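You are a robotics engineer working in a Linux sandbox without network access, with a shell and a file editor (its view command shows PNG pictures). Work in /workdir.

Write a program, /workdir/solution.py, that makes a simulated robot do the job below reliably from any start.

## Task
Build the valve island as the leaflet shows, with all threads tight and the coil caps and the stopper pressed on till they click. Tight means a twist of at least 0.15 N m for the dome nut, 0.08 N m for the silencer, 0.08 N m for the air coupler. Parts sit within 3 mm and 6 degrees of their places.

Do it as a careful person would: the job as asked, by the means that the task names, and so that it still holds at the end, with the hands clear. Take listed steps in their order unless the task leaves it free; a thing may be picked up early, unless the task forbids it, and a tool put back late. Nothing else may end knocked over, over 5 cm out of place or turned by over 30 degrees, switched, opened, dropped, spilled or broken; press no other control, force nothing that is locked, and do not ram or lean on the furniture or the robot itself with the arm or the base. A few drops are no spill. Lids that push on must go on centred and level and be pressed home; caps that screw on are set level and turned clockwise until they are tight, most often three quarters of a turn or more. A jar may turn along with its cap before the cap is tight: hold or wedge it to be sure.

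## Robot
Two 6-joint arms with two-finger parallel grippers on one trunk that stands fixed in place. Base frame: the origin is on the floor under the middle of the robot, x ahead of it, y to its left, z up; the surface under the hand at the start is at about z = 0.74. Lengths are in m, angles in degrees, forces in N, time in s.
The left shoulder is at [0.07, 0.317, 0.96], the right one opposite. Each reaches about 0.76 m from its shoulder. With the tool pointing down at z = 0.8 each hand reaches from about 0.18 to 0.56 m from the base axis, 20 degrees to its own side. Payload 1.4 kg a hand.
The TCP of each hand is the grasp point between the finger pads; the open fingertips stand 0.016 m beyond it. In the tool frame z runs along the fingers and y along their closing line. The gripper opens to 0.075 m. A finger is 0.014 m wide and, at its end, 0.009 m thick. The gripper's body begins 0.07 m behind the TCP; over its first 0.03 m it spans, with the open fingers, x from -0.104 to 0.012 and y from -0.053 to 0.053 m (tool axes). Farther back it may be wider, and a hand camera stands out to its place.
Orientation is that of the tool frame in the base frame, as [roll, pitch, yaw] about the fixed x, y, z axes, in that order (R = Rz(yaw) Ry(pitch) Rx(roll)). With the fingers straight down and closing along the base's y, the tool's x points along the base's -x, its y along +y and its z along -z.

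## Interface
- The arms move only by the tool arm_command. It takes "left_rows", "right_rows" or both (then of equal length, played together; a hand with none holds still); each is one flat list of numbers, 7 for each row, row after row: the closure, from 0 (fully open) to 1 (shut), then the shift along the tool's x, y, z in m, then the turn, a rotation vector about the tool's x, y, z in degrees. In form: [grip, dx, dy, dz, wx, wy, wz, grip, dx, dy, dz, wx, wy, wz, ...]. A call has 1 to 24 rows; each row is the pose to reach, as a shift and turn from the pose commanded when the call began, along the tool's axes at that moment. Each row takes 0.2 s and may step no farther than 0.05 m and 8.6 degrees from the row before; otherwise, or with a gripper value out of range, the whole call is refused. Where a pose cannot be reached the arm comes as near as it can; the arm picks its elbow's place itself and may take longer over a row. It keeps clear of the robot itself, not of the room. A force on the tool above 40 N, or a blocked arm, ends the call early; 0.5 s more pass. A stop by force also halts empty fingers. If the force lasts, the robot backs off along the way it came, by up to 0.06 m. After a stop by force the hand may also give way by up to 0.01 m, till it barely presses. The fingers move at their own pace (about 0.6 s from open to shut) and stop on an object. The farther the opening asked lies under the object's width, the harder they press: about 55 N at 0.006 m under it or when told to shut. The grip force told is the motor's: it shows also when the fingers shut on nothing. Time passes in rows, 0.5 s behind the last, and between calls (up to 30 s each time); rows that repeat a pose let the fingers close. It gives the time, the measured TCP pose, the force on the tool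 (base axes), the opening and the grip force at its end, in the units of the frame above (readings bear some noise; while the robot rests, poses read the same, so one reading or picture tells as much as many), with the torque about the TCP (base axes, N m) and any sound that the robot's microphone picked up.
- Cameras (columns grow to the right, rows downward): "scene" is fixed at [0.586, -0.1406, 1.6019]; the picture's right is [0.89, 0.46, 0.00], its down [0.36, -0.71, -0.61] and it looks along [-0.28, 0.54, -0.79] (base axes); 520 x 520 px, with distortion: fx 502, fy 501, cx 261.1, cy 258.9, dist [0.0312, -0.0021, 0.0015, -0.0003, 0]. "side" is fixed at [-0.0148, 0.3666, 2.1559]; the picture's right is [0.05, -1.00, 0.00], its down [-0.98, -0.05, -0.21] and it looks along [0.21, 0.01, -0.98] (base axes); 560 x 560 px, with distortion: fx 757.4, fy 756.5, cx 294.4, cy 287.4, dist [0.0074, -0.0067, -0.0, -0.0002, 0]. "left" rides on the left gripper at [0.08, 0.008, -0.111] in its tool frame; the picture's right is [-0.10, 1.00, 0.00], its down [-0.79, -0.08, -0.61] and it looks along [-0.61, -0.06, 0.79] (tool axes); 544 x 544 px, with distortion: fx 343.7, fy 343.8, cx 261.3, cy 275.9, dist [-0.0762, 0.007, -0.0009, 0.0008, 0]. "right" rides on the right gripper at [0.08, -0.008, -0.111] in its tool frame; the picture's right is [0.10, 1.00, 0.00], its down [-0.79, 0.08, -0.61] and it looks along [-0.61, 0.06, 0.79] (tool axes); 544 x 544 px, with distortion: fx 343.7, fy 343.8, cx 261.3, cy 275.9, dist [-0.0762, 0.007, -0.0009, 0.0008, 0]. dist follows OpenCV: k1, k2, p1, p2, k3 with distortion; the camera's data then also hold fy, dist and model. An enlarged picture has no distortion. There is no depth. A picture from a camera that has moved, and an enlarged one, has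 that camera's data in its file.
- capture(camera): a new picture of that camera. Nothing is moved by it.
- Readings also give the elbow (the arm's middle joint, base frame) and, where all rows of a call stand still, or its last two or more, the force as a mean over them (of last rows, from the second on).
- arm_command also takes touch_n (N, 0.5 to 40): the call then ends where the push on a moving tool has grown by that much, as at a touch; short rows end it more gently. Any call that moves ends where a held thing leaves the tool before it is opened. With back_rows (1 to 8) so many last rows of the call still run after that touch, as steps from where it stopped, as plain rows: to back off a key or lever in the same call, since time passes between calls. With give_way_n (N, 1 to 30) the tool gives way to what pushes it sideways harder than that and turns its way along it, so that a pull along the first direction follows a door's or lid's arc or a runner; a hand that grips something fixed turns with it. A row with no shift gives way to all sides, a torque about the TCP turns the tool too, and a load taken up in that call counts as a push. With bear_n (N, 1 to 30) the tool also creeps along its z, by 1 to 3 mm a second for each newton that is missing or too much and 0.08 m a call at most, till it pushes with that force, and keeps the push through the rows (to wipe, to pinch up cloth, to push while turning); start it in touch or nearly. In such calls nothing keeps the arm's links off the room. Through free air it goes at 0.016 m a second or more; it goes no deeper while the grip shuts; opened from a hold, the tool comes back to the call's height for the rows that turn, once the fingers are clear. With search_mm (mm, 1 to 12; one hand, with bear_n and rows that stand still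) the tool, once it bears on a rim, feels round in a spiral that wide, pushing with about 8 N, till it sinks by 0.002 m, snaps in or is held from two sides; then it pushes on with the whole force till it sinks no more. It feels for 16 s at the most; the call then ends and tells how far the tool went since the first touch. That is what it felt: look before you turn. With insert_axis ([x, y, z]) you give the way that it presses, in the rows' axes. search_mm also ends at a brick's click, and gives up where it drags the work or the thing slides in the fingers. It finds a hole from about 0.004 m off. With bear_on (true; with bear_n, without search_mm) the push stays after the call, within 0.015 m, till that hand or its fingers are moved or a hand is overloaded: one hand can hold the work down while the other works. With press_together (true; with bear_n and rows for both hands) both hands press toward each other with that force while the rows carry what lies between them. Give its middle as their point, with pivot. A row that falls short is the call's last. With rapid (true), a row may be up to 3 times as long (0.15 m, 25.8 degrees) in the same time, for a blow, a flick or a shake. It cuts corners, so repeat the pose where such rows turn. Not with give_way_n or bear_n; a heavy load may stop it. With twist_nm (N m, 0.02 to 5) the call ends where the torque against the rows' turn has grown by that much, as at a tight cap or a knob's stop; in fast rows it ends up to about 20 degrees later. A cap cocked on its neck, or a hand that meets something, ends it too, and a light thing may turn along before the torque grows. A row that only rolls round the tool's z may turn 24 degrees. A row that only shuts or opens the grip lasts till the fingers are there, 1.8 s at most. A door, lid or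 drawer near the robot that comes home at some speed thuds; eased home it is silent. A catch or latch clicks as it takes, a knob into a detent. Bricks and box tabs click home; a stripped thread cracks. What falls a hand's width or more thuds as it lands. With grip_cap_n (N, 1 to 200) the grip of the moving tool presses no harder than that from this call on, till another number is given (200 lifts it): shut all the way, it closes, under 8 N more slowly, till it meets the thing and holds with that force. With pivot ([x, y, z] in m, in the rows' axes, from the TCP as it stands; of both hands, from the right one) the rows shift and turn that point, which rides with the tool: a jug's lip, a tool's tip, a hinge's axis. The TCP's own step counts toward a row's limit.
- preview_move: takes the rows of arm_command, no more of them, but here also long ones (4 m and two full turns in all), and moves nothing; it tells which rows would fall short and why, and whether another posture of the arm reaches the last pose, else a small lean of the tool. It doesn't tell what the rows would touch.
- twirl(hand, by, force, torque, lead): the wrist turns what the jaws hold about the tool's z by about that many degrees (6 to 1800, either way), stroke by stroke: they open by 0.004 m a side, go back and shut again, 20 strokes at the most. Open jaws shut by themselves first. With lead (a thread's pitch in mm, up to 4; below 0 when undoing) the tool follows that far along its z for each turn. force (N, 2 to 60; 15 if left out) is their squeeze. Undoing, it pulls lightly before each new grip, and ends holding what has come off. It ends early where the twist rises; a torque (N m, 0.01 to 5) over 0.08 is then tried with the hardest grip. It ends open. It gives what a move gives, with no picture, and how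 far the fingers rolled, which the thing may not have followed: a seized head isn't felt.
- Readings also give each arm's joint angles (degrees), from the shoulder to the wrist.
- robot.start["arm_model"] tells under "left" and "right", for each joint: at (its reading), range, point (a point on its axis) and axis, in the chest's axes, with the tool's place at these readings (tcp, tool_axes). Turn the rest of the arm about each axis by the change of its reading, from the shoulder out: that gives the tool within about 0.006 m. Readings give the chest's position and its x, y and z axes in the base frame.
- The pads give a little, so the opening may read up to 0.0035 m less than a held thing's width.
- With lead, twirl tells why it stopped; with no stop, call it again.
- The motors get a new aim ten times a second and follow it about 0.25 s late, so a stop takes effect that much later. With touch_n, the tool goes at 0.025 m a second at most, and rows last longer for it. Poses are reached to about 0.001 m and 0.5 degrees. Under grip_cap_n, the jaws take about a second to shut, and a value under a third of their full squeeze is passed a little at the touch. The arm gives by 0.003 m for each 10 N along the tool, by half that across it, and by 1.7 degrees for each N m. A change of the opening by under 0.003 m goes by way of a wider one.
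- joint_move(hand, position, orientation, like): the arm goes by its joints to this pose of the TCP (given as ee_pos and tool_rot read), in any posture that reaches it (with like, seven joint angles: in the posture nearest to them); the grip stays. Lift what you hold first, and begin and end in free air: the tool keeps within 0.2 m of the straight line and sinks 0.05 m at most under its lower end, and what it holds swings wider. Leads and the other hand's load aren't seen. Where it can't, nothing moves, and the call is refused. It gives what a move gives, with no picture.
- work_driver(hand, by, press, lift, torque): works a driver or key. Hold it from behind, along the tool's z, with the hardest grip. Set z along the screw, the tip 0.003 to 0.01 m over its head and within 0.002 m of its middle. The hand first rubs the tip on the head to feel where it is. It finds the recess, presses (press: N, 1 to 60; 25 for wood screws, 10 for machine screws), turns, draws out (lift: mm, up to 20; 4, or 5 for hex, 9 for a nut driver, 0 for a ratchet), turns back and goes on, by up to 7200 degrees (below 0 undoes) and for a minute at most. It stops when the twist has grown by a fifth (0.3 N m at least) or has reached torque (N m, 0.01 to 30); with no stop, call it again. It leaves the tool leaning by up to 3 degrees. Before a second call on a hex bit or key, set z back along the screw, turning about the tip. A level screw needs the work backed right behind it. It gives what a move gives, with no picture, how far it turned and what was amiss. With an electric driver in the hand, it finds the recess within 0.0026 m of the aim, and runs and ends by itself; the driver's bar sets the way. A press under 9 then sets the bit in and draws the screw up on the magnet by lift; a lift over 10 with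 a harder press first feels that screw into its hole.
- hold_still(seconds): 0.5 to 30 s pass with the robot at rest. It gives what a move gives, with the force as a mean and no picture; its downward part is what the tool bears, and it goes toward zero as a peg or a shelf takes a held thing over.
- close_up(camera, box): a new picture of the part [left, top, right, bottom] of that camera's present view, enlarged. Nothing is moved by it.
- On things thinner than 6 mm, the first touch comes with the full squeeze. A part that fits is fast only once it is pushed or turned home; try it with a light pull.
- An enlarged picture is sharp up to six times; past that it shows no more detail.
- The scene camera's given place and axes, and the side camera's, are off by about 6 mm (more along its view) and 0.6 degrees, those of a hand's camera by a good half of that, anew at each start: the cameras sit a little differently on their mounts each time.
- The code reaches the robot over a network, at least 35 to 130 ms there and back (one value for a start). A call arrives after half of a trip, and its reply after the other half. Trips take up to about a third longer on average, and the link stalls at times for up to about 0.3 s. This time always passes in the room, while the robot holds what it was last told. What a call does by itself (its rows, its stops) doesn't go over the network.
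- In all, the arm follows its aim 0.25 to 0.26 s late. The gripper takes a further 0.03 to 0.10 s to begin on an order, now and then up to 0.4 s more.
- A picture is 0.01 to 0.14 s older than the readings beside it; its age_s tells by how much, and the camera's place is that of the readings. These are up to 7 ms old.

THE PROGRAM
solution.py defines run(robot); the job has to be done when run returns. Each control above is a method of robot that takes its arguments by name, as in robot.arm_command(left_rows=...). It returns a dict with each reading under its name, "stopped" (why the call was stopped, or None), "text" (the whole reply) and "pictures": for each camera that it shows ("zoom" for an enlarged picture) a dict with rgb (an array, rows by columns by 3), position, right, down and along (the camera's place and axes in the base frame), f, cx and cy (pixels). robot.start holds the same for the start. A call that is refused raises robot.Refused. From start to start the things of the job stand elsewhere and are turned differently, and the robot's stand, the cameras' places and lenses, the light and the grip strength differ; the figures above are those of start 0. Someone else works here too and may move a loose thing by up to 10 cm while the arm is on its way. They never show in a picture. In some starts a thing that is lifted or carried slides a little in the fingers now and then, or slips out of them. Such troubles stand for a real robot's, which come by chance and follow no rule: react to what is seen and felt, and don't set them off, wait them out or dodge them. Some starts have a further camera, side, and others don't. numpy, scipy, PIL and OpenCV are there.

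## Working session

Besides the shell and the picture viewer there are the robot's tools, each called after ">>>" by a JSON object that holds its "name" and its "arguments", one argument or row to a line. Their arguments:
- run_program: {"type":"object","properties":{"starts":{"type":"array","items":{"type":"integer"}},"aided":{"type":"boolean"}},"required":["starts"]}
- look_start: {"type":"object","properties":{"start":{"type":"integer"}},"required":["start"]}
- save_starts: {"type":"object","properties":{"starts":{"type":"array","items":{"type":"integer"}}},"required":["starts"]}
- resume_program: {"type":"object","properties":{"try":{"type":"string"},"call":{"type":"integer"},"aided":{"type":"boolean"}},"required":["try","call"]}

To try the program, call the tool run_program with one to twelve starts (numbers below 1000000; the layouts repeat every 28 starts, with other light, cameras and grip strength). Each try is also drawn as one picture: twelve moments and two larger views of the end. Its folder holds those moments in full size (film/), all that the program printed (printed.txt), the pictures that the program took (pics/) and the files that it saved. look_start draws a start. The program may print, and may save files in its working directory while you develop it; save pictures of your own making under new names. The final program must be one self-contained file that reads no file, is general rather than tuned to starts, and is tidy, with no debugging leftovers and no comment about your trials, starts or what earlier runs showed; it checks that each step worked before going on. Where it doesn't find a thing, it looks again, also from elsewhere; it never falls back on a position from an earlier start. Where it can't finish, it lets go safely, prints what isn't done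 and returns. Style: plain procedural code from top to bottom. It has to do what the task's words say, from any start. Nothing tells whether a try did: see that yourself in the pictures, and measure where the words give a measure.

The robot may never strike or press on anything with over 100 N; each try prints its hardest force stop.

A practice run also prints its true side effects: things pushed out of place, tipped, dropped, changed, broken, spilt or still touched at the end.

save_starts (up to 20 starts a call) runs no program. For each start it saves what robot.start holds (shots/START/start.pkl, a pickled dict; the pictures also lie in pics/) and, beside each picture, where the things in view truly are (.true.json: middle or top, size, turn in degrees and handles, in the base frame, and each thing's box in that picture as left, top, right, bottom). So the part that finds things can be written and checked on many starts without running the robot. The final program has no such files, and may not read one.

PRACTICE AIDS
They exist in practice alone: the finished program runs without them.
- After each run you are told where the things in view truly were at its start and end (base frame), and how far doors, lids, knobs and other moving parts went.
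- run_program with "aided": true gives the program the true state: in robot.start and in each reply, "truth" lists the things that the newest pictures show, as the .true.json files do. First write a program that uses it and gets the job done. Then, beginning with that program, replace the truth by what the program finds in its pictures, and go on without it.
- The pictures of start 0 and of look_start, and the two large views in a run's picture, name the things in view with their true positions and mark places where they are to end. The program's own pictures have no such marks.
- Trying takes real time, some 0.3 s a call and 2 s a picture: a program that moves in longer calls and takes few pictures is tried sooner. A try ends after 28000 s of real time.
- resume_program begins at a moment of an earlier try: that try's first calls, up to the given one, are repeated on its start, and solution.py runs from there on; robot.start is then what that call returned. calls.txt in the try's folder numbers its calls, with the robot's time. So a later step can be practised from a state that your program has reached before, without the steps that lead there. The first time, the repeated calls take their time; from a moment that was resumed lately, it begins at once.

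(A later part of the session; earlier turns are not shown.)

```bash
cd /workdir; cat src/i_routes.py src/j_grasps.py
```

```text
# ---------------------------------------------------------------- keeping clear of things

FIXED_COLUMNS = np.array([[0.0415, 0, 1, 0, 0.1265, 0.434, 0, 0.868, 0.795], [-0.04, 0, 1, 0, 0, 0, 0.05, 2.5, 0]])
FOLDED = np.array([0, -5, 102, 72, 0, 0]) * DEG
PARKED = 95 * DEG


def hand_balls(opening):
    """Balls (x, y, z, radius) in the tool frame that hold the fingers, the gripper's body, the camera and the wrist."""
    balls = []
    for z in (16, 12.5, 9, 5, 1, -3, -8, -13, -19, -26, -34, -44, -58):
        heel, thick = np.interp(z, [-44, 16], [-95, -7]), np.interp(z, [-44, -2, 16], [21, 9, 5])
        balls += [(x, side * (opening / 2 / MM + y), z, 0.05 * (16 - z))
                  for x in np.linspace(heel, 7, 4) for y in (0.2 * thick, thick) for side in (-1, 1)]
    balls += [(x, y, -76, 12) for x in np.linspace(-98, 6, 6) for y in np.linspace(-47, 47, 6)]
    balls += [(x, y, -130, 21) for x in (72, 88) for y in (-10, 10)] + [(x, 0, -150, 16) for x in (20, 45)]
    balls += [(-44, 0, z, 52) for z in (-125, -170, -215)]
    return np.array(balls) * MM


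def arm_balls(hand, q):
    """Middles and radii of coarse balls that hold a whole arm."""
    T, _, (base, lift, elbow, wrist, _, _) = linkage(hand, q)
    k = np.linspace(0, 1, 7)[:, None]
    hand_points = apply(T, np.array([[-44, 0, -170], [-44, 0, -120], [-44, 25, -70], [-44, -25, -70], [-15, 25, -20], [-15, -25, -20], [70, 0, -135]]) * MM)
    return (np.vstack([base - 0.06 * UP, lift + (elbow - lift) * k, elbow + (wrist - elbow) * k, hand_points]),
            np.r_[np.full(15, 0.055), 0.06, 0.06, 0.065, 0.065, 0.04, 0.04, 0.035])


def obstacles(cell, without=()):
    return np.vstack([FIXED_COLUMNS] + [columns_of(t) for t in cell.things if all(t is not other for other in without)])


def clearance(columns, poses, balls):
    """The narrowest gap between the balls and the columns at each tool pose; gaps over 3 cm are not told apart."""
    gaps = np.full(len(poses), 0.03)
    for first in range(0, len(poses), 64):
        some = poses[first:first + 64]
        points = (balls[:, :3] @ some[:, :3, :3].transpose(0, 2, 1) + some[:, None, :3, 3]).astype(np.float32)
        low = points[..., 2] - balls[:, 3]
        x, y = points[..., 0], points[..., 1]
        for column in columns:
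            reach = norm(column[4:6]) + column[6] + 0.03 + balls[:, 3]
            i, j = np.nonzero((low < column[7] + 0.03) & (abs(x - column[0]) < reach) & (abs(y - column[1]) < reach))
            if len(i):
                np.minimum.at(gaps, first + i, gap_to(column[None], points[i, j]) - balls[j, 3])
    return gaps


def above_table(poses, balls):
    return (poses[:, 2, :3] @ balls[:, :3].T - balls[:, 3]).min(1) + poses[:, 2, 3] - TABLE


def room_in_joints(q):
    """How far postures are from the nearest joint limit."""
    return np.minimum(q - LOWEST, HIGHEST - q).min(-1)


def clear_of_itself(hand, postures):
    """Whether the hand keeps the distance from the platform, the shoulder and the upper arm that the robot insists on."""
    balls = hand_balls(0.04)
    balls = balls[balls[:, 0] < 0.06]
    clear = np.ones(len(postures), bool)
    for k, q in enumerate(postures):
        T, _, (base, lift, elbow, *_) = linkage(hand, q)
        if min(T[0, 3], T[0, 3] - 0.2 * T[0, 2]) < 0.33:
            points, own = apply(T, balls[:, :3]), np.vstack([np.linspace(base - 0.1 * UP, base, 4), np.linspace(lift, elbow, 8)])
            gaps = np.minimum(gap_to(FIXED_COLUMNS, points) - 0.01, (norm(points[:, None] - own) - np.repeat([0.082, 0.07], [4, 8])).min(1))
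            clear[k] = (gaps > balls[:, 3]).all()
    return clear


def gaps_along(cell, hand, postures, columns):
    """The narrowest gap of the hand, its load and the forearm at each of some postures."""
    arm = cell.arms[hand]
    balls = np.vstack([hand_balls(max(arm.width, arm.opening)), np.c_[arm.load, np.zeros(len(arm.load))]])
    poses = np.array([tool_pose(cell, hand, q=q) for q in postures])
    gaps = np.minimum(clearance(columns, poses, balls), above_table(poses, balls))
    forearms = np.array([arm_balls(hand, q)[0][8:15] for q in postures])
    gaps = np.minimum(gaps, gap_to(columns[columns[:, 7] > 0.85], forearms).min(1) - 0.055)
    return np.where(clear_of_itself(hand, postures), gaps, np.minimum(gaps, 0))


def raised(cell, hand, q, height):
    """The posture with the tool lifted to a height, and drawn in as far as that needs."""
    T = tool_pose(cell, hand, q=q)
    inward = (shoulder(hand) - T[:3, 3]) * [1, 1, 0]
    trials = joints_for(cell, hand, np.array([moved(T, UP * max(height - T[2, 3], 0) + inward * k) for k in np.arange(0, 0.4, 0.02)]))
    good = np.flatnonzero(room_in_joints(trials) > 0)
    return trials[good[0]] if len(good) else q


def route(cell, hand, goal, without=()):
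    """Joint readings, row by row, on a short way to a posture that keeps clear of things."""
    arm, columns = cell.arms[hand], obstacles(cell, without)
    wanted = 0.022 if arm.calibrated else 0.03
    ends = gaps_along(cell, hand, [arm.q, goal], columns) - 3 * MM
    lifts = [[raised(cell, hand, q, height) for q in (arm.q, goal)] for height in (0.83, 0.87, 0.92, 0.98)]
    folded = [FOLDED + q * [1, 0, 0, 0, 0, 1] for q in (arm.q, goal)]
    choices = [[], *lifts[:3], [lifts[1][0], (folded[0] + folded[1]) / 2, lifts[1][1]], lifts[3],
               [lifts[2][0], *folded, lifts[2][1]], [lifts[3][0], *folded, lifts[3][1]]]
    best, widest = None, -np.inf
    for stops in choices:
        stops = [arm.q, *stops, goal]
        rows = [q for a, b in zip(stops, stops[1:]) if norm(b - a) > 0.1 * DEG for q in swing(hand, a, b)] or [goal]
        fine = np.array([a + (b - a) * k for a, b in zip([arm.q] + rows, rows) for k in (0.5, 1)])
        places = np.array([forward(hand, q)[:3, 3] for q in [arm.q, *fine]])
        leeway = np.minimum(ends[0] + 0.3 * norm((places[1:] - places[0])[:, :2]), ends[1] + 0.3 * norm((places[1:] - places[-1])[:, :2]))
        margin = (gaps_along(cell, hand, fine, columns) - np.minimum(leeway, wanted)).min()
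        if margin > widest:
            best, widest = rows, margin
        if margin >= -1e-6:
            break
    return best


def park(cell, hand):
    """Folds an arm away to its own side."""
    goal = FOLDED + [SIDE[hand] * PARKED, 0, 0, 0, 0, 0]
    if abs(cell.arms[hand].q - goal).max() > 8 * DEG:
        drive(cell, hand, [row(q) for q in route(cell, hand, goal)])


def travel(cell, hand, goal, opening=None, without=(), ending=()):
    """Takes an arm to a posture and on through some more, after moving the other arm out of the way."""
    park(cell, "left" if hand == "right" else "right")
    *postures, before, last = [cell.arms[hand].q, *route(cell, hand, goal, without)]
    postures = [*postures, before, *[before + (last - before) * k for k in (0.55, 0.85, 1)], *ending][1:]
    return drive(cell, hand, [row(q, opening) for q in postures + postures[-1:]])


def viewpoints(cell, hand, target, distances, count, random):
    """Safe postures from which a hand's camera sees a point above its fingers, each with the direction of the view."""
    arm = cell.arms[hand]
    heading = np.arctan2(*(target - shoulder(hand))[1::-1])
    to_tool = inverse(camera_in_tool(cell, hand))
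    poses = []
    for _ in range(count):
        R = turn(2, heading + random.uniform(-1.9, 1.9)) @ turn(1, random.uniform(-0.6, 0.5)) @ turn(0, random.uniform(-0.4, 0.4)) @ FINGERS_DOWN
        ray = np.array([random.uniform(-0.15, 0.15), random.uniform(-0.36, -0.2), 1])
        sight = apply(inverse(to_tool), ray / norm(ray) * random.uniform(*distances))
        poses.append(pose(R, target - R @ sight))
    poses = np.array(poses)
    q = joints_for(cell, hand, poses)
    rays = target - (poses @ inverse(to_tool))[:, :3, 3]
    rays /= norm(rays)[:, None]
    balls = hand_balls(FULL_OPENING) + [0, 0, 0, 0 if arm.calibrated else 0.03]
    good = (room_in_joints(q) > 8 * DEG) & (rays[:, 2] < -0.62) & (above_table(poses, balls) > 0.04)
    good[good] = clearance(obstacles(cell), poses[good], balls) > 0.025
    good &= (q[:, 1] > -15 * DEG) & (q[:, 0] * SIDE[hand] > -70 * DEG)
    good[good] = clear_of_itself(hand, q[good])
    return q[good], rays[good]


# ---------------------------------------------------------------- getting to know the place

def calibrate(cell, hand):
    """Looks at the manifold from several postures and at the fingertips, till the arm's errors are known."""
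    arm, random = cell.arms[hand], np.random.default_rng(1)
    visited, found = [], 0
    for attempt in range(9):
        target = apply(manifold_pose(cell), np.array([0, 0, PLATE * MM]))
        q, rays = viewpoints(cell, hand, target, (0.2, 0.32) if found else (0.3, 0.36), 1500, random)
        if not len(q):
            continue
        if found:
            novelty = np.min([norm((q - other) * [1.5, 1, 1, 1, 1, 0.5]) for other in visited], 0)
            goal = q[(novelty - 0.15 * norm(q - arm.q)).argmax()]
        else:
            goal = q[(rays[:, 2] + 0.2 * norm(q[:, 4:]) + 0.3 * attempt * random.random(len(q))).argmin()]
        travel(cell, hand, goal, 0.075 if attempt % 2 else 0.06)
        visited.append(goal)
        if attempt < 3:
            measure_fingers(cell, hand)
        found += measure_manifold(cell, shoot(cell, hand)) is not None
        arm.calibrated = found >= 3
        if found == 6:
            return True
    return arm.calibrated


def get_bearings(cell):
    """Finds the manifold and the leaflet, calibrates both arms and the scene camera, and gives the scene's view."""
    for hand in SIDE:
        park(cell, hand)
    view = scene_view(cell, table_places(pose(p=TABLE * UP), (0.12, 0.9), (-0.75, 0.9)))
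    work = find_manifold(view, np.array([0.4, 0.1, TABLE]), 0.42, 0.5 * DEG)
    seen = inverse(view.pose) @ work.pose
    set_manifold(cell, work.pose, 7 * MM)
    cell.things = [work]
    refresh(cell)
    view.pose, cell.bench = work.pose @ inverse(seen), bench_of(work.pose)
    leaflet = find_leaflet(view, cell.things)
    cell.things.append(leaflet)
    beside = inverse(work.pose) @ leaflet.pose
    for hand in sorted(SIDE, key=lambda hand: SIDE[hand] * work.pose[1, 3]):
        calibrate(cell, hand)
    learn(cell, lambda x, now=cell.x[MANIFOLD].copy(): x[MANIFOLD] - now, np.eye(3) / (0.05 * MM) ** 2)
    view.pose = cell.lenses["scene"].pose = work.pose @ inverse(seen)
    cell.bench, leaflet.pose = bench_of(work.pose), work.pose @ beside
    return view


def take_stock(cell, view):
    """Drops the loose things that a view should show and does not, and adds those that it shows anew."""
    for thing in [t for t in cell.things if t.seat is None and t.kind != "leaflet" and in_front(view, t)]:
        rating, T = rate(view, thing, others_than(cell, thing), 3 * MM)
        if rating.seen > 0.45 and not convincing(rating):
            cell.things = others_than(cell, thing)
    cell.things += discover(view, cell.things, cell.bench)


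def survey(cell):
    """Folds both arms away and finds the loose things anew with the scene camera."""
    for hand in SIDE:
        park(cell, hand)
    take_stock(cell, scene_view(cell, table_places(cell.bench, (-0.62, 0.62), (-0.2, 0.42))))


def new_cell(robot):
    start = robot.start
    lenses = {name: view_of(start["pictures"][name]) for name in ("scene", "left", "right")}
    for lens in lenses.values():
        lens.tables = []
    size = PART.stop
    cell = Record(robot=robot, arms={hand: new_arm(hand, start) for hand in SIDE}, lenses=lenses, clock=0.0, sounds="",
                  things=[], work=MODELS["manifold"], failures=[], handled=None,
                  x=np.zeros(size), P=np.zeros((size, size)), manifold_start=np.eye(4), part_start=np.eye(4), holder=None)
    for where in ARM_STATE.values():
        cell.x[where], cell.P[where, where] = ARM_USUAL, np.diag(ARM_DOUBT) ** 2
    return cell


# ---------------------------------------------------------------- choosing grasps
#
# A part goes to its seat in one grasp where that suits both ends. Otherwise it is taken
# in any way that works, and set down upright on a free spot from which a good grasp is open.

TIP = 16 * MM
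HOVER = 35 * MM
TIP_CORNERS = np.array([[x, y, TIP] for x in (-6 * MM, 6 * MM) for y in (-0.5, 0.5)])
RELAY_COST = 3.5


def site(point, line, width, floor, force=30, cost=0.0):
    """Where a part is gripped: the point, the closing line's angle about z, the width, the tips' lowest height."""
    return Record(point=np.array(point) * MM, line=line * DEG, width=width * MM, floor=floor * MM, force=force, cost=cost)


SITES = {
    "gasket": [site((0, 0, 1.5), 90, 48, 0, 20), site((0, 0, 1.5), 0, 24, 0, 20, 1.0)],
    "valve": [site((0, 3, 21), 0, 22, 10)],
    "bar": [site((0, 0, 4), 90, 16, 1, 40)],
    "nut": [site((0, 0, 5.5), 90, 10, 3.5)],
    "coil": [site((0, 0, 18), 0, 22, 9)],
    "cap": [site((0, 0, 7), 0, 18, 2.5)],
    "silencer": [site((0, 0, 11), 90, 17, 9)],
    "coupler": [site((0, 0, 31), 0, 21.8, 20)],
    "stopper": [site((0, 0, 19), 0, 15, 12.5)],
}
SPARE_SITES = {
    "gasket": [site((0, y, 1.5), 0, 24, 0, 20, 0.5) for y in (-16, 16)],
    "valve": [site((0, y, 23), 0, 22, 12, 50, 1.0) for y in (-16, 17)] + [site((0, 37, 40), line, 8.7, 33, 50, 2.5) for line in range(0, 180, 30)],
    "bar": [site((x, 0, 4), 90, 16, 1, 55, abs(x) / 30) for x in (-50, -25, 25, 50)],
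    "silencer": [site((0, 0, 25), 0, 15, 17, cost=1.0)],
    "coil": [site((0, 6, 18), 90, 36, 9, cost=0.5), site((0, 18, 15), 0, 18.8, 7, cost=1.5)],
}
TILT_COST = {"gasket": 4, "valve": 1, "bar": 3, "nut": 6, "coil": 1, "cap": 2, "silencer": 6, "coupler": 6, "stopper": 2}


def grasp_at(place, flip, tilt, lean=0.0, skew=0.0):
    """The tool's pose in the part's frame: tilted about the closing line, and leaning or skewed away from square."""
    R = turn(2, place.line + (flip - 0.5) * np.pi + skew) @ turn(0, lean) @ turn(1, -tilt) @ FINGERS_DOWN
    G = pose(R, place.point - R[:, 2] * (7 + 7 * abs(tilt)) * MM)
    lowest = apply(G, TIP_CORNERS * [1, place.width + 8 * MM, 1])[:, 2].min()
    return moved(G, UP * max(place.floor - lowest, 0))


def grasps_for(kind, rough):
    """The ways to hold a part; the rough ones serve only to move it on the table."""
    flips = (0, 1) if MODELS[kind].symmetry == 1 else (0,)
    tilts = [-38, -30, -22, -12, 0, 12, 25, 35, 44, 51, 57, 63] if rough else [-22, -12, 0, 12, 25, 35]
    twists = [(lean, skew) for lean in (0, -12, 12, -24, 24) for skew in (0, -14, 14, -26, 26)] if rough else [(0, 0)]
    grasps = []
    for place, flip, tilt in itertools.product(SITES[kind] + SPARE_SITES.get(kind, []) * rough, flips, np.array(tilts) * DEG):
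        square = grasp_at(place, flip, tilt)
        for lean, skew in np.array(twists) * DEG:
            if (skew == 0 or MODELS[kind].symmetry in (1, 2)) and (lean == 0 or kind != "gasket") and abs(lean) * place.width < 10 * MM:
                cost = place.cost + (1.5 if rough else TILT_COST[kind]) * abs(tilt) + 14 * abs(lean) + 9 * abs(skew)
                grasps.append(Record(site=place, held=square, taken=grasp_at(place, flip, tilt, lean, skew), cost=cost,
                                     opening=place.width + (abs(lean) + abs(skew)) * 22 * MM))
    return grasps


GRASPS = {(kind, rough): grasps_for(kind, rough) for kind in SITES for rough in (False, True)}


def copies(repeats):
    """The turns about z under which a part stays the same."""
    return np.array([pose(turn(2, angle)) for angle in np.arange(repeats or 24) * 2 * np.pi / (repeats or 24)])


def backed_off(poses, distance):
    """Tool poses drawn back from a part: straight up, or along the fingers where they point down toward the robot."""
    back = -poses[..., :3, 2]
    near = (poses[..., 0, 3] < 0.21) & (abs(poses[..., 1, 3]) < 0.48) & (back[..., 0] > 0)
    poses = poses.copy()
    poses[..., :3, 3] += distance * np.where(near[..., None], back, UP)
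    return poses


def pose_costs(cell, hand, poses, opening, columns):
    """How awkward each tool pose is, along with the way to it; infinite where it cannot be had."""
    balls = hand_balls(opening)
    q, above = joints_for(cell, hand, poses), joints_for(cell, hand, backed_off(poses, HOVER))
    room = np.minimum(room_in_joints(q), room_in_joints(above))
    good = np.flatnonzero((room > 0) & (q[:, 0] * SIDE[hand] > -80 * DEG) & (above_table(poses, balls * [1, 1, 1, 0]) > -3 * MM))
    gaps = np.minimum(clearance(columns, poses[good], balls), above_table(poses[good], balls[balls[:, 2] < -0.015]) + 2 * MM)
    near = (gaps > -1.5 * MM) & (poses[good, 0, 3] < 0.36)
    gaps[near] -= ~(clear_of_itself(hand, q[good[near]]) & clear_of_itself(hand, above[good[near]]))
    costs = np.full(len(poses), np.inf)
    costs[good] = (np.where(gaps > -1.5 * MM, 3 * np.exp(-gaps / (3 * MM)), np.inf) + 3 * np.exp(-room[good] / (8 * DEG))
                   + 0.15 * q[good, 5] ** 2)
    return costs


def grasp_costs(cell, hand, grasps, poses, margin, columns, taking=False):
    """The cost of the hand's pose for each grasp (rows) with the part at each pose (columns)."""
    tools = poses @ np.array([grasp.taken if taking else grasp.held for grasp in grasps])[:, None]
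    openings = np.round([(grasp.opening if taking else grasp.site.width) / (2 * MM) for grasp in grasps]) * 2 * MM
    costs = np.empty(tools.shape[:2])
    for opening in np.unique(openings):
        some = openings == opening
        costs[some] = pose_costs(cell, hand, tools[some].reshape(-1, 4, 4), opening + 2 * margin, columns).reshape(some.sum(), -1)
    return costs


def seating_costs(cell, hand, seat, columns):
    """The cost of each good grasp at a seat, and the part's best pose there in the manifold's frame."""
    grasps = GRASPS[seat.kind, False]
    poses = seat.pose @ copies(ROUND if seat.kind in THREADED else MODELS[seat.kind].symmetry)
    costs = grasp_costs(cell, hand, grasps, manifold_pose(cell) @ poses, 2.5 * MM, columns)
    if seat.kind in THREADED:
        costs = np.mean([np.roll(costs, k, 1) for k in range(5)], 0)
    return costs.min(1) + [grasp.cost for grasp in grasps], poses[costs.argmin(1)]


def taking_costs(cell, hand, thing, grasps, columns):
    """The cost of each grasp where a part now is, and which of its like poses that refers to."""
    poses = thing.pose @ copies(MODELS[thing.kind].symmetry)
    costs = grasp_costs(cell, hand, grasps, poses, 5 * MM, columns, True)
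    costs += 0.3 * norm(joints_for(cell, hand, poses @ np.array([grasp.taken for grasp in grasps])[:, None]) - cell.arms[hand].q)
    return costs.min(1), poses[costs.argmin(1)]


def working_hands(cell):
    return [hand for hand, arm in cell.arms.items() if arm.calibrated]


def plan_direct(cell, thing, seat):
    """The best single grasp from a part's place to its seat."""
    columns, grasps = obstacles(cell, [thing]), GRASPS[thing.kind, False]
    plans = []
    for hand in working_hands(cell):
        there, starts = taking_costs(cell, hand, thing, grasps, columns)
        back, goals = seating_costs(cell, hand, seat, columns)
        k = (there + back).argmin()
        plans.append(Record(cost=there[k] + back[k], hand=hand, thing=thing, grasp=grasps[k], start=starts[k], seat=goals[k], spot=None))
    return min(plans, key=lambda plan: plan.cost)


def free_spots(cell, thing, columns):
    """A few places on the table, well apart, with room round them and within easy reach."""
    places = table_places(cell.bench, (-0.42, 0.42), (-0.08, 0.24), 0.015)
    reach = np.array([norm((places - shoulder(hand))[:, :2]) for hand in working_hands(cell)])
    merits = np.minimum(gap_to(columns, places + [0, 0, 2 * MM]), 0.08) - 0.25 * abs(reach - 0.38).min(0)
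    merits += 0.015 * (reach.max(0) < 0.5) - (places[:, 0] < 0.25)
    spots = []
    for k in np.argsort(-merits)[:500]:
        if len(spots) < 9 and all(norm(places[k] - spot) > 0.07 for spot in spots):
            spots.append(places[k])
    return spots


def body_balls(kind):
    """Points all over a part's outline, as balls without size."""
    solids = MODELS[kind].solids
    points = [np.linspace(a, b, int(norm(b - a) / (8 * MM)) + 2)[1:] for s in solids for ring in (s.a, s.b)
              for a, b in zip(ring[::1 + len(ring) // 8], np.roll(ring[::1 + len(ring) // 8], 1, 0))]
    return np.c_[np.vstack(points), np.zeros(sum(map(len, points)))]


def plan_relay(cell, thing, seat):
    """The best way to set a part down on a spot from which it can go to its seat."""
    columns, kind = obstacles(cell, [thing]), thing.kind
    good, rough = GRASPS[kind, False], GRASPS[kind, True]
    spots = free_spots(cell, thing, columns)
    attitudes = [np.eye(4)] + [resting(MODELS[kind], thing.pose[2, :3])] * int(thing.pose[2, 2] < 0.7)
    poses = np.array([pose(turn(2, yaw), spot) @ T for T in attitudes for spot in spots for yaw in np.arange(12) * 30 * DEG])
    onward = np.min([(grasp_costs(cell, hand, good, poses[:12 * len(spots)], 5 * MM, columns)
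                      + seating_costs(cell, hand, seat, columns)[0][:, None]).min(0) for hand in working_hands(cell)], 0)
    repeats = MODELS[kind].symmetry or 12
    onward = np.tile(onward.reshape(-1, repeats, 12 // repeats).min(1), repeats).ravel()
    onward = np.r_[np.minimum(onward, 30), np.full(len(poses) - len(onward), 40)]
    gaps = clearance(columns, poses, body_balls(kind))
    onward += np.where(gaps > 8 * MM, 3 * np.exp(-gaps / (8 * MM)), np.inf)
    best = Record(cost=np.inf)
    for hand in working_hands(cell):
        there, starts = taking_costs(cell, hand, thing, rough, columns)
        there += [grasp.cost for grasp in rough]
        order = [k for k in np.argsort(there) if there[k] < np.inf]
        order = list({id(rough[k].held): k for k in order[::-1]}.values())
        for k in sorted(order, key=lambda k: there[k])[:14]:
            costs = there[k] + grasp_costs(cell, hand, [rough[k]], poses, 4 * MM, columns)[0] + onward
            costs += 2 * norm(poses[:, :3, 3] - thing.pose[:3, 3]) + RELAY_COST
            if costs.min() < best.cost:
                best = Record(cost=costs.min(), hand=hand, thing=thing, grasp=rough[k], start=starts[k], seat=None, spot=poses[costs.argmin()])
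    return best


def plan_move(cell, things, seat):
    """The cheapest next move that brings one of some like parts to a seat or nearer to it, or None."""
    best = min((plan_direct(cell, thing, seat) for thing in things), key=lambda plan: plan.cost)
    if best.cost > RELAY_COST + 2:
        best = min([best] + [plan_relay(cell, thing, seat) for thing in things], key=lambda plan: plan.cost)
    return best if best.cost < np.inf else None
```

```bash
cd /workdir; cat src/g_finding.py src/h_looking.py
```

```text
# ---------------------------------------------------------------- finding things

WANTED = {"gasket": 3, "valve": 3, "bar": 1, "nut": 2, "coil": 3, "cap": 3, "silencer": 2, "coupler": 1, "stopper": 1}
SUPPORTS = {"long rest": 6 * MM, "wide rest": 6 * MM, "holder": 16 * MM, "manifold": PLATE * MM}
SEARCH_ORDER = (("long rest", "wide rest", "holder", "driver"),
                ("gasket", "valve", "nut", "coil", "cap", "silencer", "coupler", "stopper"), ("bar",))


def table_colour(view, places):
    """The commonest of the brighter colours at some places on the table."""
    pixels = pixels_of(view, places)
    pixels = pixels[in_sight(view, pixels)].astype(int)
    if len(pixels) < 150:
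        return None
    colours = cv2.blur(view.rgb, (3, 3))[pixels[:, 1], pixels[:, 0]].astype(float) + 1
    logs = np.log(colours)
    features = np.c_[logs.mean(1) / 0.2, np.diff(logs) / 0.02]
    near = norm(features[:, None] - features[::7]) < 1
    bright = logs[::7].mean(1) > np.percentile(logs.mean(1), 90) - 0.6
    return np.median(colours[near[:, (near.sum(0) * bright).argmax()]], 0)


def resting(shape, up, yaw=0.0):
    """A model's pose with one of its own directions up, its lowest point at height 0."""
    R = turn(2, yaw) @ Rotation.align_vectors([UP], [up / norm(up)])[0].as_matrix()
    return pose(R, [0, 0, -(shape.corners @ R[2]).min()])


def resting_poses(kind):
    """Groups of poses, one group for each way that a thing may stand or lie."""
    shape = MODELS[kind]
    step = np.clip(9 * MM / shape.radius, 5 * DEG, 20 * DEG)
    groups = []
    for up in [UP, *shape.lying][kind == "driver":]:
        repeats = shape.symmetry if abs(up[2]) == 1 or kind == "bar" else 1
        yaws = np.arange(0, 2 * np.pi / repeats - 1e-6, step) if repeats else [0]
        groups.append([spun(resting(shape, up), yaw, np.zeros(3)) for yaw in yaws])
    return groups


RESTING = {kind: resting_poses(kind) for kind in MODELS}


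def middle_of(thing):
    return apply(thing.pose, MODELS[thing.kind].middle)


def support_levels(view, pixel, things):
    """The heights at which something seen at a pixel may stand."""
    levels = []
    for thing in things:
        if thing.kind in SUPPORTS:
            own = apply(inverse(thing.pose), on_level(view, pixel, TABLE + SUPPORTS[thing.kind] + 5 * MM)[0])
            if (abs(own[:2]) < MODELS[thing.kind].corners[:, :2].max(0) + 5 * MM).all():
                levels.append(TABLE + SUPPORTS[thing.kind])
    return [TABLE] + levels


def snap_to_edges(view, thing, things, doubt):
    """Refines a thing's pose on the edges in a view, and gives their quality; doubt is along and about the base axes."""
    shape, to_camera = MODELS[thing.kind], inverse(view.pose)
    middle = middle_of(thing)
    centre, per_metre = pixels_of(view, middle), view.f[0] / norm(middle - view.pose[:3, 3])
    half = 1.6 * (shape.radius + 5 * MM) * per_metre + 10
    scale = min(np.clip(45 / shape.radius, 1.4 / MM, 3 / MM) / per_metre, 2.0)
    patch = cut_out(view, np.maximum(centre - half, 0), np.minimum(centre + half, len(view.rgb)), scale)
    near = [(to_camera @ t.pose, MODELS[t.kind].solids) for t in things
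            if t.kind != "leaflet" and norm(middle_of(t) - middle) < shape.radius + MODELS[t.kind].radius + 0.04]
    T = to_camera @ thing.pose
    prior = np.linalg.inv(spread_about(thing.pose, middle, doubt))
    fit = fit_edges(patch, T, shape.solids, near, prior, T, np.clip(1.2 * MM * per_metre * scale, 2, 4))
    if fit is None:
        return 0.0
    thing.pose = view.pose @ fit.pose
    return fit.quality


def explain_blob(view, kind, pixel, things):
    """The best pose of one kind of thing for a blob of its tell-tale colour."""
    shape = MODELS[kind]
    marks = [s for s in shape.solids if s.stuff in shape.sign]
    anchor = np.average([s.middle for s in marks], 0, [s.radius ** 2 for s in marks])
    reach = 7 * MM + 0.35 * max(s.radius for s in marks)
    middle = on_level(view, pixel, TABLE + anchor[2])[0]
    patch = evidence_near(view, shape, middle, reach, things, norm(anchor - shape.middle) + 6 * MM)
    found = []
    for level in [TABLE] if kind in SUPPORTS else support_levels(view, pixel, things):
        for k, group in enumerate(RESTING[kind]):
            height = level + apply(group[0], anchor)[2]
            at = on_level(view, pixel, height)[0]
            starts = [moved(T, at - apply(T, anchor)) for T in group]
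            score, T = match(patch, shape, starts, reach, [0, 0, 0, 0], 0)
            found.append((score * (0.93 if k else 1) * (1 if level == TABLE else 0.98), k, T))
    found.sort(key=lambda entry: -entry[0])
    if found[0][0] <= 0:
        return None
    results = []
    for score, k, T in [entry for entry in found[:2] if entry[0] > 0.8 * found[0][0]]:
        score, T = match(patch, shape, [T], 2 * MM, [0, 0, 0, 6 * MM / shape.radius], 14)
        results.append((score * (0.93 if k else 1), T))
    thing = Record(kind=kind, pose=max(results, key=lambda r: r[0])[1], seat=None)
    thing.rating, thing.edges = judge(patch, shape, thing.pose), 0.0
    if thing.rating.fit < 0.45 or thing.rating.spill > 0.5:
        return None
    if kind in WANTED and crowded(thing, things):
        leaning = Record(**vars(thing))
        leaning.pose = match(patch, shape, [thing.pose], 2 * MM, [6 * MM, *[min(8 * MM / shape.radius, 0.2)] * 3], 60)[1]
        leaning.edges = snap_to_edges(view, leaning, things, np.r_[2 * MM, 2 * MM, 3 * MM, [min(5 * MM / shape.radius, 0.15)] * 3]) - 0.06
    thing.edges = snap_to_edges(view, thing, things, [2 * MM, 2 * MM, 0.3 * MM, 0.005, 0.005, 3 * MM / shape.radius])
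    if kind in WANTED and crowded(thing, things) and "leaning" in locals() and leaning.edges > thing.edges:
        thing = leaning
    thing.rating = judge(patch, shape, thing.pose)
    return thing


def convincing(rating):
    return rating.seen > 0.3 and rating.fit > 0.62 + 0.15 * (1 - rating.seen) and rating.spill < 0.3 and rating.worth > 0


def merit(thing):
    return thing.rating.worth * thing.rating.fit ** 2 * (0.2 + thing.edges) ** 2


def rate(view, thing, others, reach=0.0):
    """Judges a thing in a view, after sliding it by up to reach onto its colours."""
    shape = MODELS[thing.kind]
    patch = evidence_near(view, shape, middle_of(thing), reach + 2 * MM, others)
    T = match(patch, shape, [thing.pose], reach, [0, 0, 0, 0], 0)[1] if reach else thing.pose
    return judge(patch, shape, T), T


def blobs(view, codes, stuff, things, bench):
    """Middles of the blobs of one stuff that lie on the table and that no known thing explains."""
    least = 400 if stuff in ("wood", "slate", "rubber") else 150 if stuff == "black" else 14
    known = paint_things(view, things)
    fits = FITS[STUFFS[stuff], codes]
    kernel = np.ones((3, 3), np.uint8)
    explained = cv2.dilate(((known > 0) & (FITS[known, codes] > 0.2 * fits)).astype(np.uint8), kernel)
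    explained |= cv2.dilate((known == STUFFS[stuff]).astype(np.uint8), kernel, iterations=2)
    explained |= paint_things(view, [t for t in things if t.kind == "leaflet"])
    mask = cv2.morphologyEx(((fits > 0.45) & (explained == 0) & (view.hidden == 0)).astype(np.uint8), cv2.MORPH_OPEN, kernel)
    _, _, boxes, middles = cv2.connectedComponentsWithStats(mask)
    for area, pixel in zip(boxes[1:, 4], middles[1:]):
        place = on_level(view, pixel, TABLE + 0.01)[0]
        per_metre = view.f[0] / norm(place - view.pose[:3, 3])
        x, y, _ = apply(inverse(bench), place)
        if least < area / (per_metre * MM) ** 2 < 16000 and abs(x) < 0.62 and -0.2 < y < 0.42:
            yield pixel


def discover(view, things, bench, groups=SEARCH_ORDER):
    """New things that a view shows, besides the known ones."""
    codes = colour_codes(cv2.blur(view.rgb, (3, 3)), view.table)
    new = []
    for kinds in groups:
        guesses = []
        for stuff in sorted({MODELS[kind].sign[0] for kind in kinds}):
            for pixel in blobs(view, codes, stuff, things + new, bench):
                guesses += [explain_blob(view, kind, pixel, things + new) for kind in kinds if stuff in MODELS[kind].sign]
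        for guess in sorted((g for g in guesses if g and convincing(g.rating)), key=lambda g: -merit(g)):
            guess.rating = rate(view, guess, things + new)[0]
            if convincing(guess.rating):
                new.append(guess)
    return new


def plate_places(view, middle, reach):
    """Poses, best first, at which a plate of the manifold's size stands out from the table within reach of a place."""
    cell_size = 5 * MM
    marks = np.arange(-reach - 0.16, reach + 0.16, cell_size)
    places = np.stack(np.meshgrid(middle[0] + marks, middle[1] + marks, [TABLE + PLATE * MM]), -1)[:, :, 0]
    pixels = pixels_of(view, places)
    codes = colour_codes(sample(cv2.blur(view.rgb, (5, 5)), pixels), view.table)
    votes = np.tanh(LOG_FITS[STUFFS["alu"], codes] - LOG_FITS[STUFFS["table"], codes] + 0.5) * (FITS[STUFFS["alu"], codes] > 0.05)
    votes = (np.maximum(votes, -0.3) * in_sight(view, pixels)).astype(np.float32)
    near = (norm((places - middle)[..., :2]) < reach).astype(np.uint8)
    x, y = np.meshgrid(*[np.arange(-34, 35) * cell_size] * 2)
    peaks = []
    for yaw in np.arange(0, 180, 3) * DEG:
        outside = np.maximum(abs(x * np.cos(yaw) + y * np.sin(yaw)) - 0.135, abs(y * np.cos(yaw) - x * np.sin(yaw)) - 0.042)
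        kernel = np.where(outside < 0, 1, -1.0 * ((outside > 0.008) & (outside < 0.035))).astype(np.float32)
        _, height, _, (i, j) = cv2.minMaxLoc(cv2.filter2D(votes, -1, kernel, borderType=cv2.BORDER_CONSTANT), near)
        peaks.append((height, pose(turn(2, yaw), [*places[j, i, :2], TABLE])))
    poses = [T for _, T in sorted(peaks, key=lambda peak: -peak[0])]
    return [T for k, T in enumerate(poses) if all(norm((T - other)[:3, 3]) > 0.03 for other in poses[:k])]


def find_manifold(view, middle, reach, error, things=()):
    """The manifold within reach of a place, with the quality of its edges; the camera may be off by the angle error."""
    shape, to_camera = MODELS["manifold"], inverse(view.pose)
    prior = np.diag(np.array([0.02, 0.02, 0.3 * error, error, error, 0.1]) ** -2.0)
    best = Record(quality=0.0)
    for place in plate_places(view, middle, reach)[:4]:
        patch = evidence_near(view, shape, place[:3, 3], 0.025, things)
        for T in (place, spun(place, np.pi)):
            T = to_camera @ match(patch, shape, [T], 0.02, [0.2 * error, 0.7 * error, 0.7 * error, 2 * DEG], 30)[1]
            for blur in (7, 4):
                fit = fit_edges(view, T, shape.solids, [], prior, T, blur)
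                if fit is not None and fit.support > 100:
                    T, best = fit.pose, max(best, fit, key=lambda fit: fit.quality)
        if best.quality > 0.7:
            break
    return Record(kind="manifold", pose=view.pose @ best.pose, seat=np.eye(4), quality=best.quality) if best.quality > 0.5 else None


def bench_of(work):
    """The manifold's frame, turned so that y points away from the robot."""
    return work if work[0, 1] > 0 else spun(work, np.pi)


def find_leaflet(view, things):
    """The leaflet stands beyond the work and faces it; it is told from the wall by the table before its foot."""
    work = things[0].pose
    away = work[:3, 1] * np.sign(work[0, 1])
    heading = np.arctan2(away[1], away[0]) - np.pi / 2
    along = np.linspace(-0.2, 0.2, 41)[:, None] * [1, 0, 0]
    paper = np.vstack([along + [0, 0.15 * k, 0.26 * k] for k in (0.02, 0.05, 0.3, 0.6, 0.95)])
    table = np.vstack([along + [0, y, 0] for y in (-0.008, -0.02)]
                      + [[[x, y, 0] for x in (-0.22, -0.24, 0.22, 0.24) for y in np.linspace(-0.01, 0.02, 6)]])
    poses = np.array([pose(turn(2, heading), work[:3, 3]) @ pose(turn(2, angle * DEG), [x, y, 0]) for angle in range(-24, 25, 3)
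                      for x in np.arange(-0.16, 0.161, 0.01) for y in np.arange(0.24, 0.42, 0.008)])
    codes = colour_codes(cv2.blur(view.rgb, (5, 5)), view.table)
    votes = np.tanh(LOG_FITS[STUFFS["white"], codes] - LOG_FITS[STUFFS["table"], codes]) * (view.hidden == 0)
    scores = 0
    for points, sign in ((paper, 1), (table, -2)):
        pixels = pixels_of(view, points @ poses[:, :3, :3].transpose(0, 2, 1) + poses[:, None, :3, 3])
        scores = scores + sign * (sample(votes.astype(np.float32), pixels) * in_sight(view, pixels)).sum(1)
    return Record(kind="leaflet", pose=poses[scores.argmax()], seat=None)


# ---------------------------------------------------------------- things as obstacles

def columns_of(thing):
    """Upright columns that hold a thing: x, y, cosine and sine of the turn, half sizes, rounding, top, bottom."""
    solids, T = MODELS[thing.kind].solids, thing.pose
    if thing.kind == "leaflet":
        solids = [block(-211, 211, 150 * k / 8, 220, 0, 260 * (k + 1) / 8, "white") for k in range(8)]
    columns = []
    for solid in solids:
        corners = apply(T, solid.corners)
        if solid.round is not None and abs(T[2, 2]) > 0.99:
            columns.append([*corners.mean(0)[:2], 1, 0, 0, 0, solid.round[2:].max(), corners[:, 2].max(), 0])
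            continue
        (x, y), (w, h), angle = cv2.minAreaRect((corners[:, :2] / MM).astype(np.float32))
        columns.append([x * MM, y * MM, np.cos(angle * DEG), np.sin(angle * DEG), w * MM / 2, h * MM / 2, 0, corners[:, 2].max(), 0])
    return np.array(columns)


def gap_to(columns, points):
    """How far each point is from the nearest column."""
    dx, dy = points[..., :1] - columns[:, 0], points[..., 1:2] - columns[:, 1]
    a = abs(dx * columns[:, 2] + dy * columns[:, 3]) - columns[:, 4]
    b = abs(dy * columns[:, 2] - dx * columns[:, 3]) - columns[:, 5]
    aside = np.hypot(np.maximum(a, 0), np.maximum(b, 0)) + np.minimum(np.maximum(a, b), 0) - columns[:, 6]
    beyond = np.maximum(points[..., 2:] - columns[:, 7], columns[:, 8] - points[..., 2:])
    return np.maximum(aside, beyond).min(-1, initial=1.0)


def crowded(thing, things):
    """Whether a thing lies so near another that it may rest on it."""
    others = [columns_of(t) for t in things if t is not thing and t.kind != "leaflet"]
    corners = apply(thing.pose, MODELS[thing.kind].corners)
    points = np.vstack([corners + (corners[::-1] - corners) * k for k in np.linspace(0, 0.5, 8)]) * [1, 1, 0]
    return bool(others) and gap_to(np.vstack(others), points).min() < 2 * MM


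# ---------------------------------------------------------------- taking pictures

SCENE_ZOOM = 3
FINE = 5 / MM


def hide_robot(cell, view, own=None):
    """Masks the platform and the arms in a view, and the gripper of the hand that took it."""
    for tile in PLATFORM_TILES:
        if apply(inverse(view.pose), tile.corners)[:, 2].min() > 0.01:
            paint(view.hidden, view, tile, np.eye(4), 1)
    for hand, arm in cell.arms.items():
        if hand == own:
            mask = paint(np.zeros_like(view.hidden), view, model(gripper(arm.width)), tool_pose(cell, hand), 1)
            view.hidden |= cv2.dilate(mask, np.ones((3, 3), np.uint8), iterations=int(view.f[0] / 170))
            continue
        centres, radii = arm_balls(hand, arm.q)
        seen = apply(inverse(view.pose), centres)
        for point, pixel, radius in zip(seen, project(view, seen), radii):
            if point[2] > 0.3 * norm(point):
                cv2.circle(view.hidden, tuple(int(n) for n in pixel), int(radius * view.f[0] / point[2]), 1, -1)


def allow_for_exposure(view, things):
    """Scales a view's table colour to the brightness of the table and the plate in it."""
    small = cut_out(view, np.zeros(2), np.array(view.hidden.shape, float), 0.2)
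    known, shade = paint_things(small, things), shades(small.rgb, view.table)
    plate = known == STUFFS["alu"]
    grey = (small.hidden == 0) & (abs(shade[..., 1:]) < 0.7).all(-1) & ((known == 0) | plate) & (shade[..., 0] > -0.7)
    if grey.sum() > 500:
        view.table = view.table * np.exp(np.percentile((shade[..., 0] - 0.25 * plate)[grey], 65))


def shoot(cell, hand, middle=None, radius=0.0):
    """A picture from a hand's camera: its whole view, or an enlarged one of a ball."""
    arm, lens = cell.arms[hand], cell.lenses[hand]
    if middle is None:
        view = view_of(cell.robot.capture(camera=hand)["pictures"][hand])
    else:
        size = len(lens.rgb)
        seen = apply(inverse(camera_pose(cell, hand)), middle)
        half = np.clip(radius * lens.f[0] * norm(seen) / max(seen[2], 0.02) ** 2, size / 12, size / 2)
        centre = np.clip(project(lens, seen), half, size - half)
        view = view_of(cell.robot.close_up(camera=hand, box=[*map(float, centre - half), *map(float, centre + half)])["pictures"]["zoom"])
    view.pose, view.hand = camera_pose(cell, hand), hand
    hide_robot(cell, view, hand)
    if middle is None:
        places = table_places(cell.bench, (-0.4, 0.4), (-0.09, 0.25), 0.01)
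        colour = table_colour(view, places[gap_to(columns_of(cell.things[0]), places) > 0.02])
        lens.tables += [] if colour is None else [colour]
    colours = np.array(lens.tables or cell.lenses["scene"].tables)
    view.table = np.median(colours / colours.mean(1)[:, None], 0) * np.median(colours.mean(1))
    if middle is None and colour is not None:
        view.table *= np.clip(colour.mean() / view.table.mean(), 0.7, 1.4)
    else:
        allow_for_exposure(view, cell.things)
    return view


def piece_together(lens, tiles):
    """Joins enlarged pictures; each has its own exposure, and is matched to the others where they overlap."""
    size = (SCENE_ZOOM * len(lens.rgb),) * 2
    f, c = lens.f[[0, 0]] * SCENE_ZOOM, lens.c * SCENE_ZOOM
    rgb, filled = np.zeros((*size, 3), np.float16), np.zeros(size, bool)
    gain = 1.0
    for tile in sorted(tiles, key=lambda tile: norm(tile.c - len(tile.rgb) / 2)):
        warp = np.c_[np.diag(f / tile.f), c - f / tile.f * tile.c]
        colours = cv2.warpAffine(tile.rgb, warp, size)
        inside = cv2.warpAffine(np.pad(np.ones(np.array(tile.hidden.shape) - 4, np.uint8), 2), warp, size, flags=cv2.INTER_NEAREST) > 0
        shared = inside & filled & (colours[..., 1] > 40) & (colours[..., 1] < 225)
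        if shared.sum() > 200:
            gain = np.median(rgb[shared, 1].astype(np.float32) / colours[shared, 1])
        rgb[inside & ~filled] = colours[inside & ~filled] * gain
        filled |= inside
    return Record(pose=lens.pose, rgb=np.minimum(rgb + 0.5, 255).astype(np.uint8), hidden=(~filled).astype(np.uint8),
                  f=f, c=c, dist=np.zeros(5), hand=None)


def scene_view(cell, places):
    """One large picture from the scene camera, pieced together from enlarged ones that show the places."""
    lens = cell.lenses["scene"]
    size = len(lens.rgb)
    side = size / SCENE_ZOOM + 5
    pixels = pixels_of(lens, places)
    pixels = pixels[in_sight(lens, pixels)]
    steps = lambda span: np.linspace(span.min(), max(span.max() - side, span.min()), int(np.ptp(span) / (side - 5)) + 1)
    tiles = []
    for top in steps(pixels[:, 1]):
        span = pixels[(pixels[:, 1] >= top) & (pixels[:, 1] <= top + side), 0]
        for left in steps(span) if len(span) else ():
            corner = np.minimum([left, top], size - side)
            reply = cell.robot.close_up(camera="scene", box=[*map(float, corner), *map(float, corner + side)])
            tiles.append(view_of(reply["pictures"]["zoom"]))
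    view = piece_together(lens, tiles)
    hide_robot(cell, view)
    view.table = table_colour(view, table_places(pose(p=on_level(lens, lens.c, TABLE)[0]), (-0.22, 0.22), (-0.22, 0.22), 0.008))
    lens.tables.append(view.table)
    return view


def table_places(T, xs, ys, step=0.02):
    """A grid of points on the table, in the frame T."""
    grid = np.stack(np.meshgrid(np.arange(xs[0], xs[1] + MM, step), np.arange(ys[0], ys[1] + MM, step), [0]), -1)
    return apply(T, grid.reshape(-1, 3))


# ---------------------------------------------------------------- measuring

def likely_poses(shape, T, doubt):
    """Poses strewn along those main axes of a pose's doubt that are too wide for one fit to edges."""
    size = np.repeat([1, min(shape.radius, 0.05)], 3)
    spreads, axes = np.linalg.eigh(doubt * np.outer(size, size))
    return [T @ shift(k * np.sqrt(spread) * axis / size) for spread, axis in zip(spreads, axes.T)
            if spread > (1.5 * MM) ** 2 for k in (-1.6, -0.8, 0.8, 1.6)]


def colour_guess(view, shape, T, others, shifts, turns):
    """The pose near T whose colours fit best; shifts and turns (about the base axes) tell how far off T may be."""
    reach = 3 * shifts + 1.5 * turns.max() * min(shape.radius, 0.05)
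    patch = evidence_near(view, shape, apply(T, shape.middle), reach, others)
    step = max(3 * MM / shape.radius, 2 * DEG)
    n = int(2.5 * turns[2] / step) if shape.symmetry != ROUND else 0
    starts = [spun(T, k * step, apply(T, shape.middle)) for k in range(-n, n + 1)]
    return match(patch, shape, starts, reach, [min(shifts, 0.01), *np.minimum(turns, [0.15, 0.15, step])], 40)[1]


def measure(cell, view, shape, place, others=(), least=0.4, count=None):
    """Finds a model in a hand's picture near the pose place(x), and corrects the filter by it.

    Gives the edge fit, or None where its quality is under least. With count, only so many solids are sought.
    """
    def seen(x):
        return inverse(camera_pose(cell, view.hand, x)) @ place(x)

    def fit_from(start, error):
        scale = 6 / (error * per_metre)
        start = to_camera @ start
        if scale < 0.8 and not count:
            small = cut_out(view, np.zeros(2), np.array(view.hidden.shape, float), scale)
            start = getattr(fit_edges(small, start, shape.solids, bodies, prior, expected, 6), "pose", start)
        return fit_edges(view, start, shape.solids, bodies, prior, expected, np.clip(error * per_metre, 2, 7), count)

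    view.pose = camera_pose(cell, view.hand)
    to_camera = inverse(view.pose)
    T, expected, doubt = place(cell.x), seen(cell.x), doubt_of(cell, seen)
    prior, per_metre = np.linalg.inv(doubt), view.f[0] / max(norm(apply(expected, shape.middle)), 0.14)
    bodies = [(to_camera @ t.pose, MODELS[t.kind].solids) for t in others if in_front(view, t)]
    shifts = np.sqrt(np.diag(doubt)[:3].max())
    turns = np.sqrt(np.diag(T[:3, :3] @ doubt[3:, 3:] @ T[:3, :3].T))
    error = shifts + 0.5 * turns.max() * min(shape.radius, 0.05)
    fits = [fit_from(T, min(error, 2 * MM + 0.01 * shape.radius))]
    if count and error > 1.5 * MM:
        fits += [fit_from(moved(T, view.pose[:3, :2] @ step * 1.3 * shifts), error) for step in itertools.product(range(-2, 3), repeat=2)]
    elif error > 2.5 * MM:
        fits.append(fit_from(colour_guess(view, shape, T, others, shifts, turns), 0.6 * MM + 0.015 * shape.radius))
        if max(fit.quality if fit else 0 for fit in fits) < least + 0.2:
            fits += [fit_from(start, 1.5 * MM) for start in likely_poses(shape, T, doubt)]
    fit = max(filter(None, fits), key=lambda fit: fit.quality, default=None)
    if fit is None or fit.quality < least or learn_fit(cell, seen, fit, 45) > 45:
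        return None
    view.pose = camera_pose(cell, view.hand)
    refresh(cell)
    return fit


def in_front(view, thing):
    """Whether a thing may show in a view."""
    seen, radius = apply(inverse(view.pose), middle_of(thing)), MODELS[thing.kind].radius
    border = 1.5 * radius * view.f[0] / max(seen[2], 0.01)
    pixel = project(view, seen)
    return thing.kind != "leaflet" and seen[2] > -radius and (pixel > -border).all() and (pixel < len(view.rgb) + border).all()


def refresh(cell):
    """Puts the manifold, and all that is mounted on it, where the filter has it."""
    for thing in cell.things:
        if thing.seat is not None:
            thing.pose = manifold_pose(cell) @ thing.seat


def remodel(cell):
    """Joins the manifold and the parts that sit square on it into one model."""
    cell.work = model([placed(solid, t.seat) for t in cell.things if t.seat is not None and t.kind not in THREADED
                       for solid in MODELS[t.kind].solids], sign=["blue"])
    refresh(cell)


def measure_manifold(cell, view):
    """Finds the manifold, with all that sits square on it, in a hand's picture."""
    others = [t for t in cell.things if t.seat is None or t.kind in THREADED]
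    return measure(cell, view, cell.work, lambda x: manifold_pose(cell, x), others, 0.5)


def find_work(cell, view):
    """Measures the manifold, allowing for ever larger shifts if it isn't where it was."""
    for doubt in (0, 3 * MM, 12 * MM):
        loosen_manifold(cell, doubt)
        if measure_manifold(cell, view):
            return
    raise RuntimeError("the manifold is not where it was")


def measure_fingers(cell, hand):
    """Shows the filter where the fingertips stand in the hand's picture."""
    width = cell.arms[hand].width
    view = shoot(cell, hand, apply(tool_pose(cell, hand), np.array([0, 0, 8 * MM])), width / 2 + 0.018)
    view.hidden[:] = 0
    return measure(cell, view, model(gripper(width)), lambda x: tool_pose(cell, hand, x), count=2)
```

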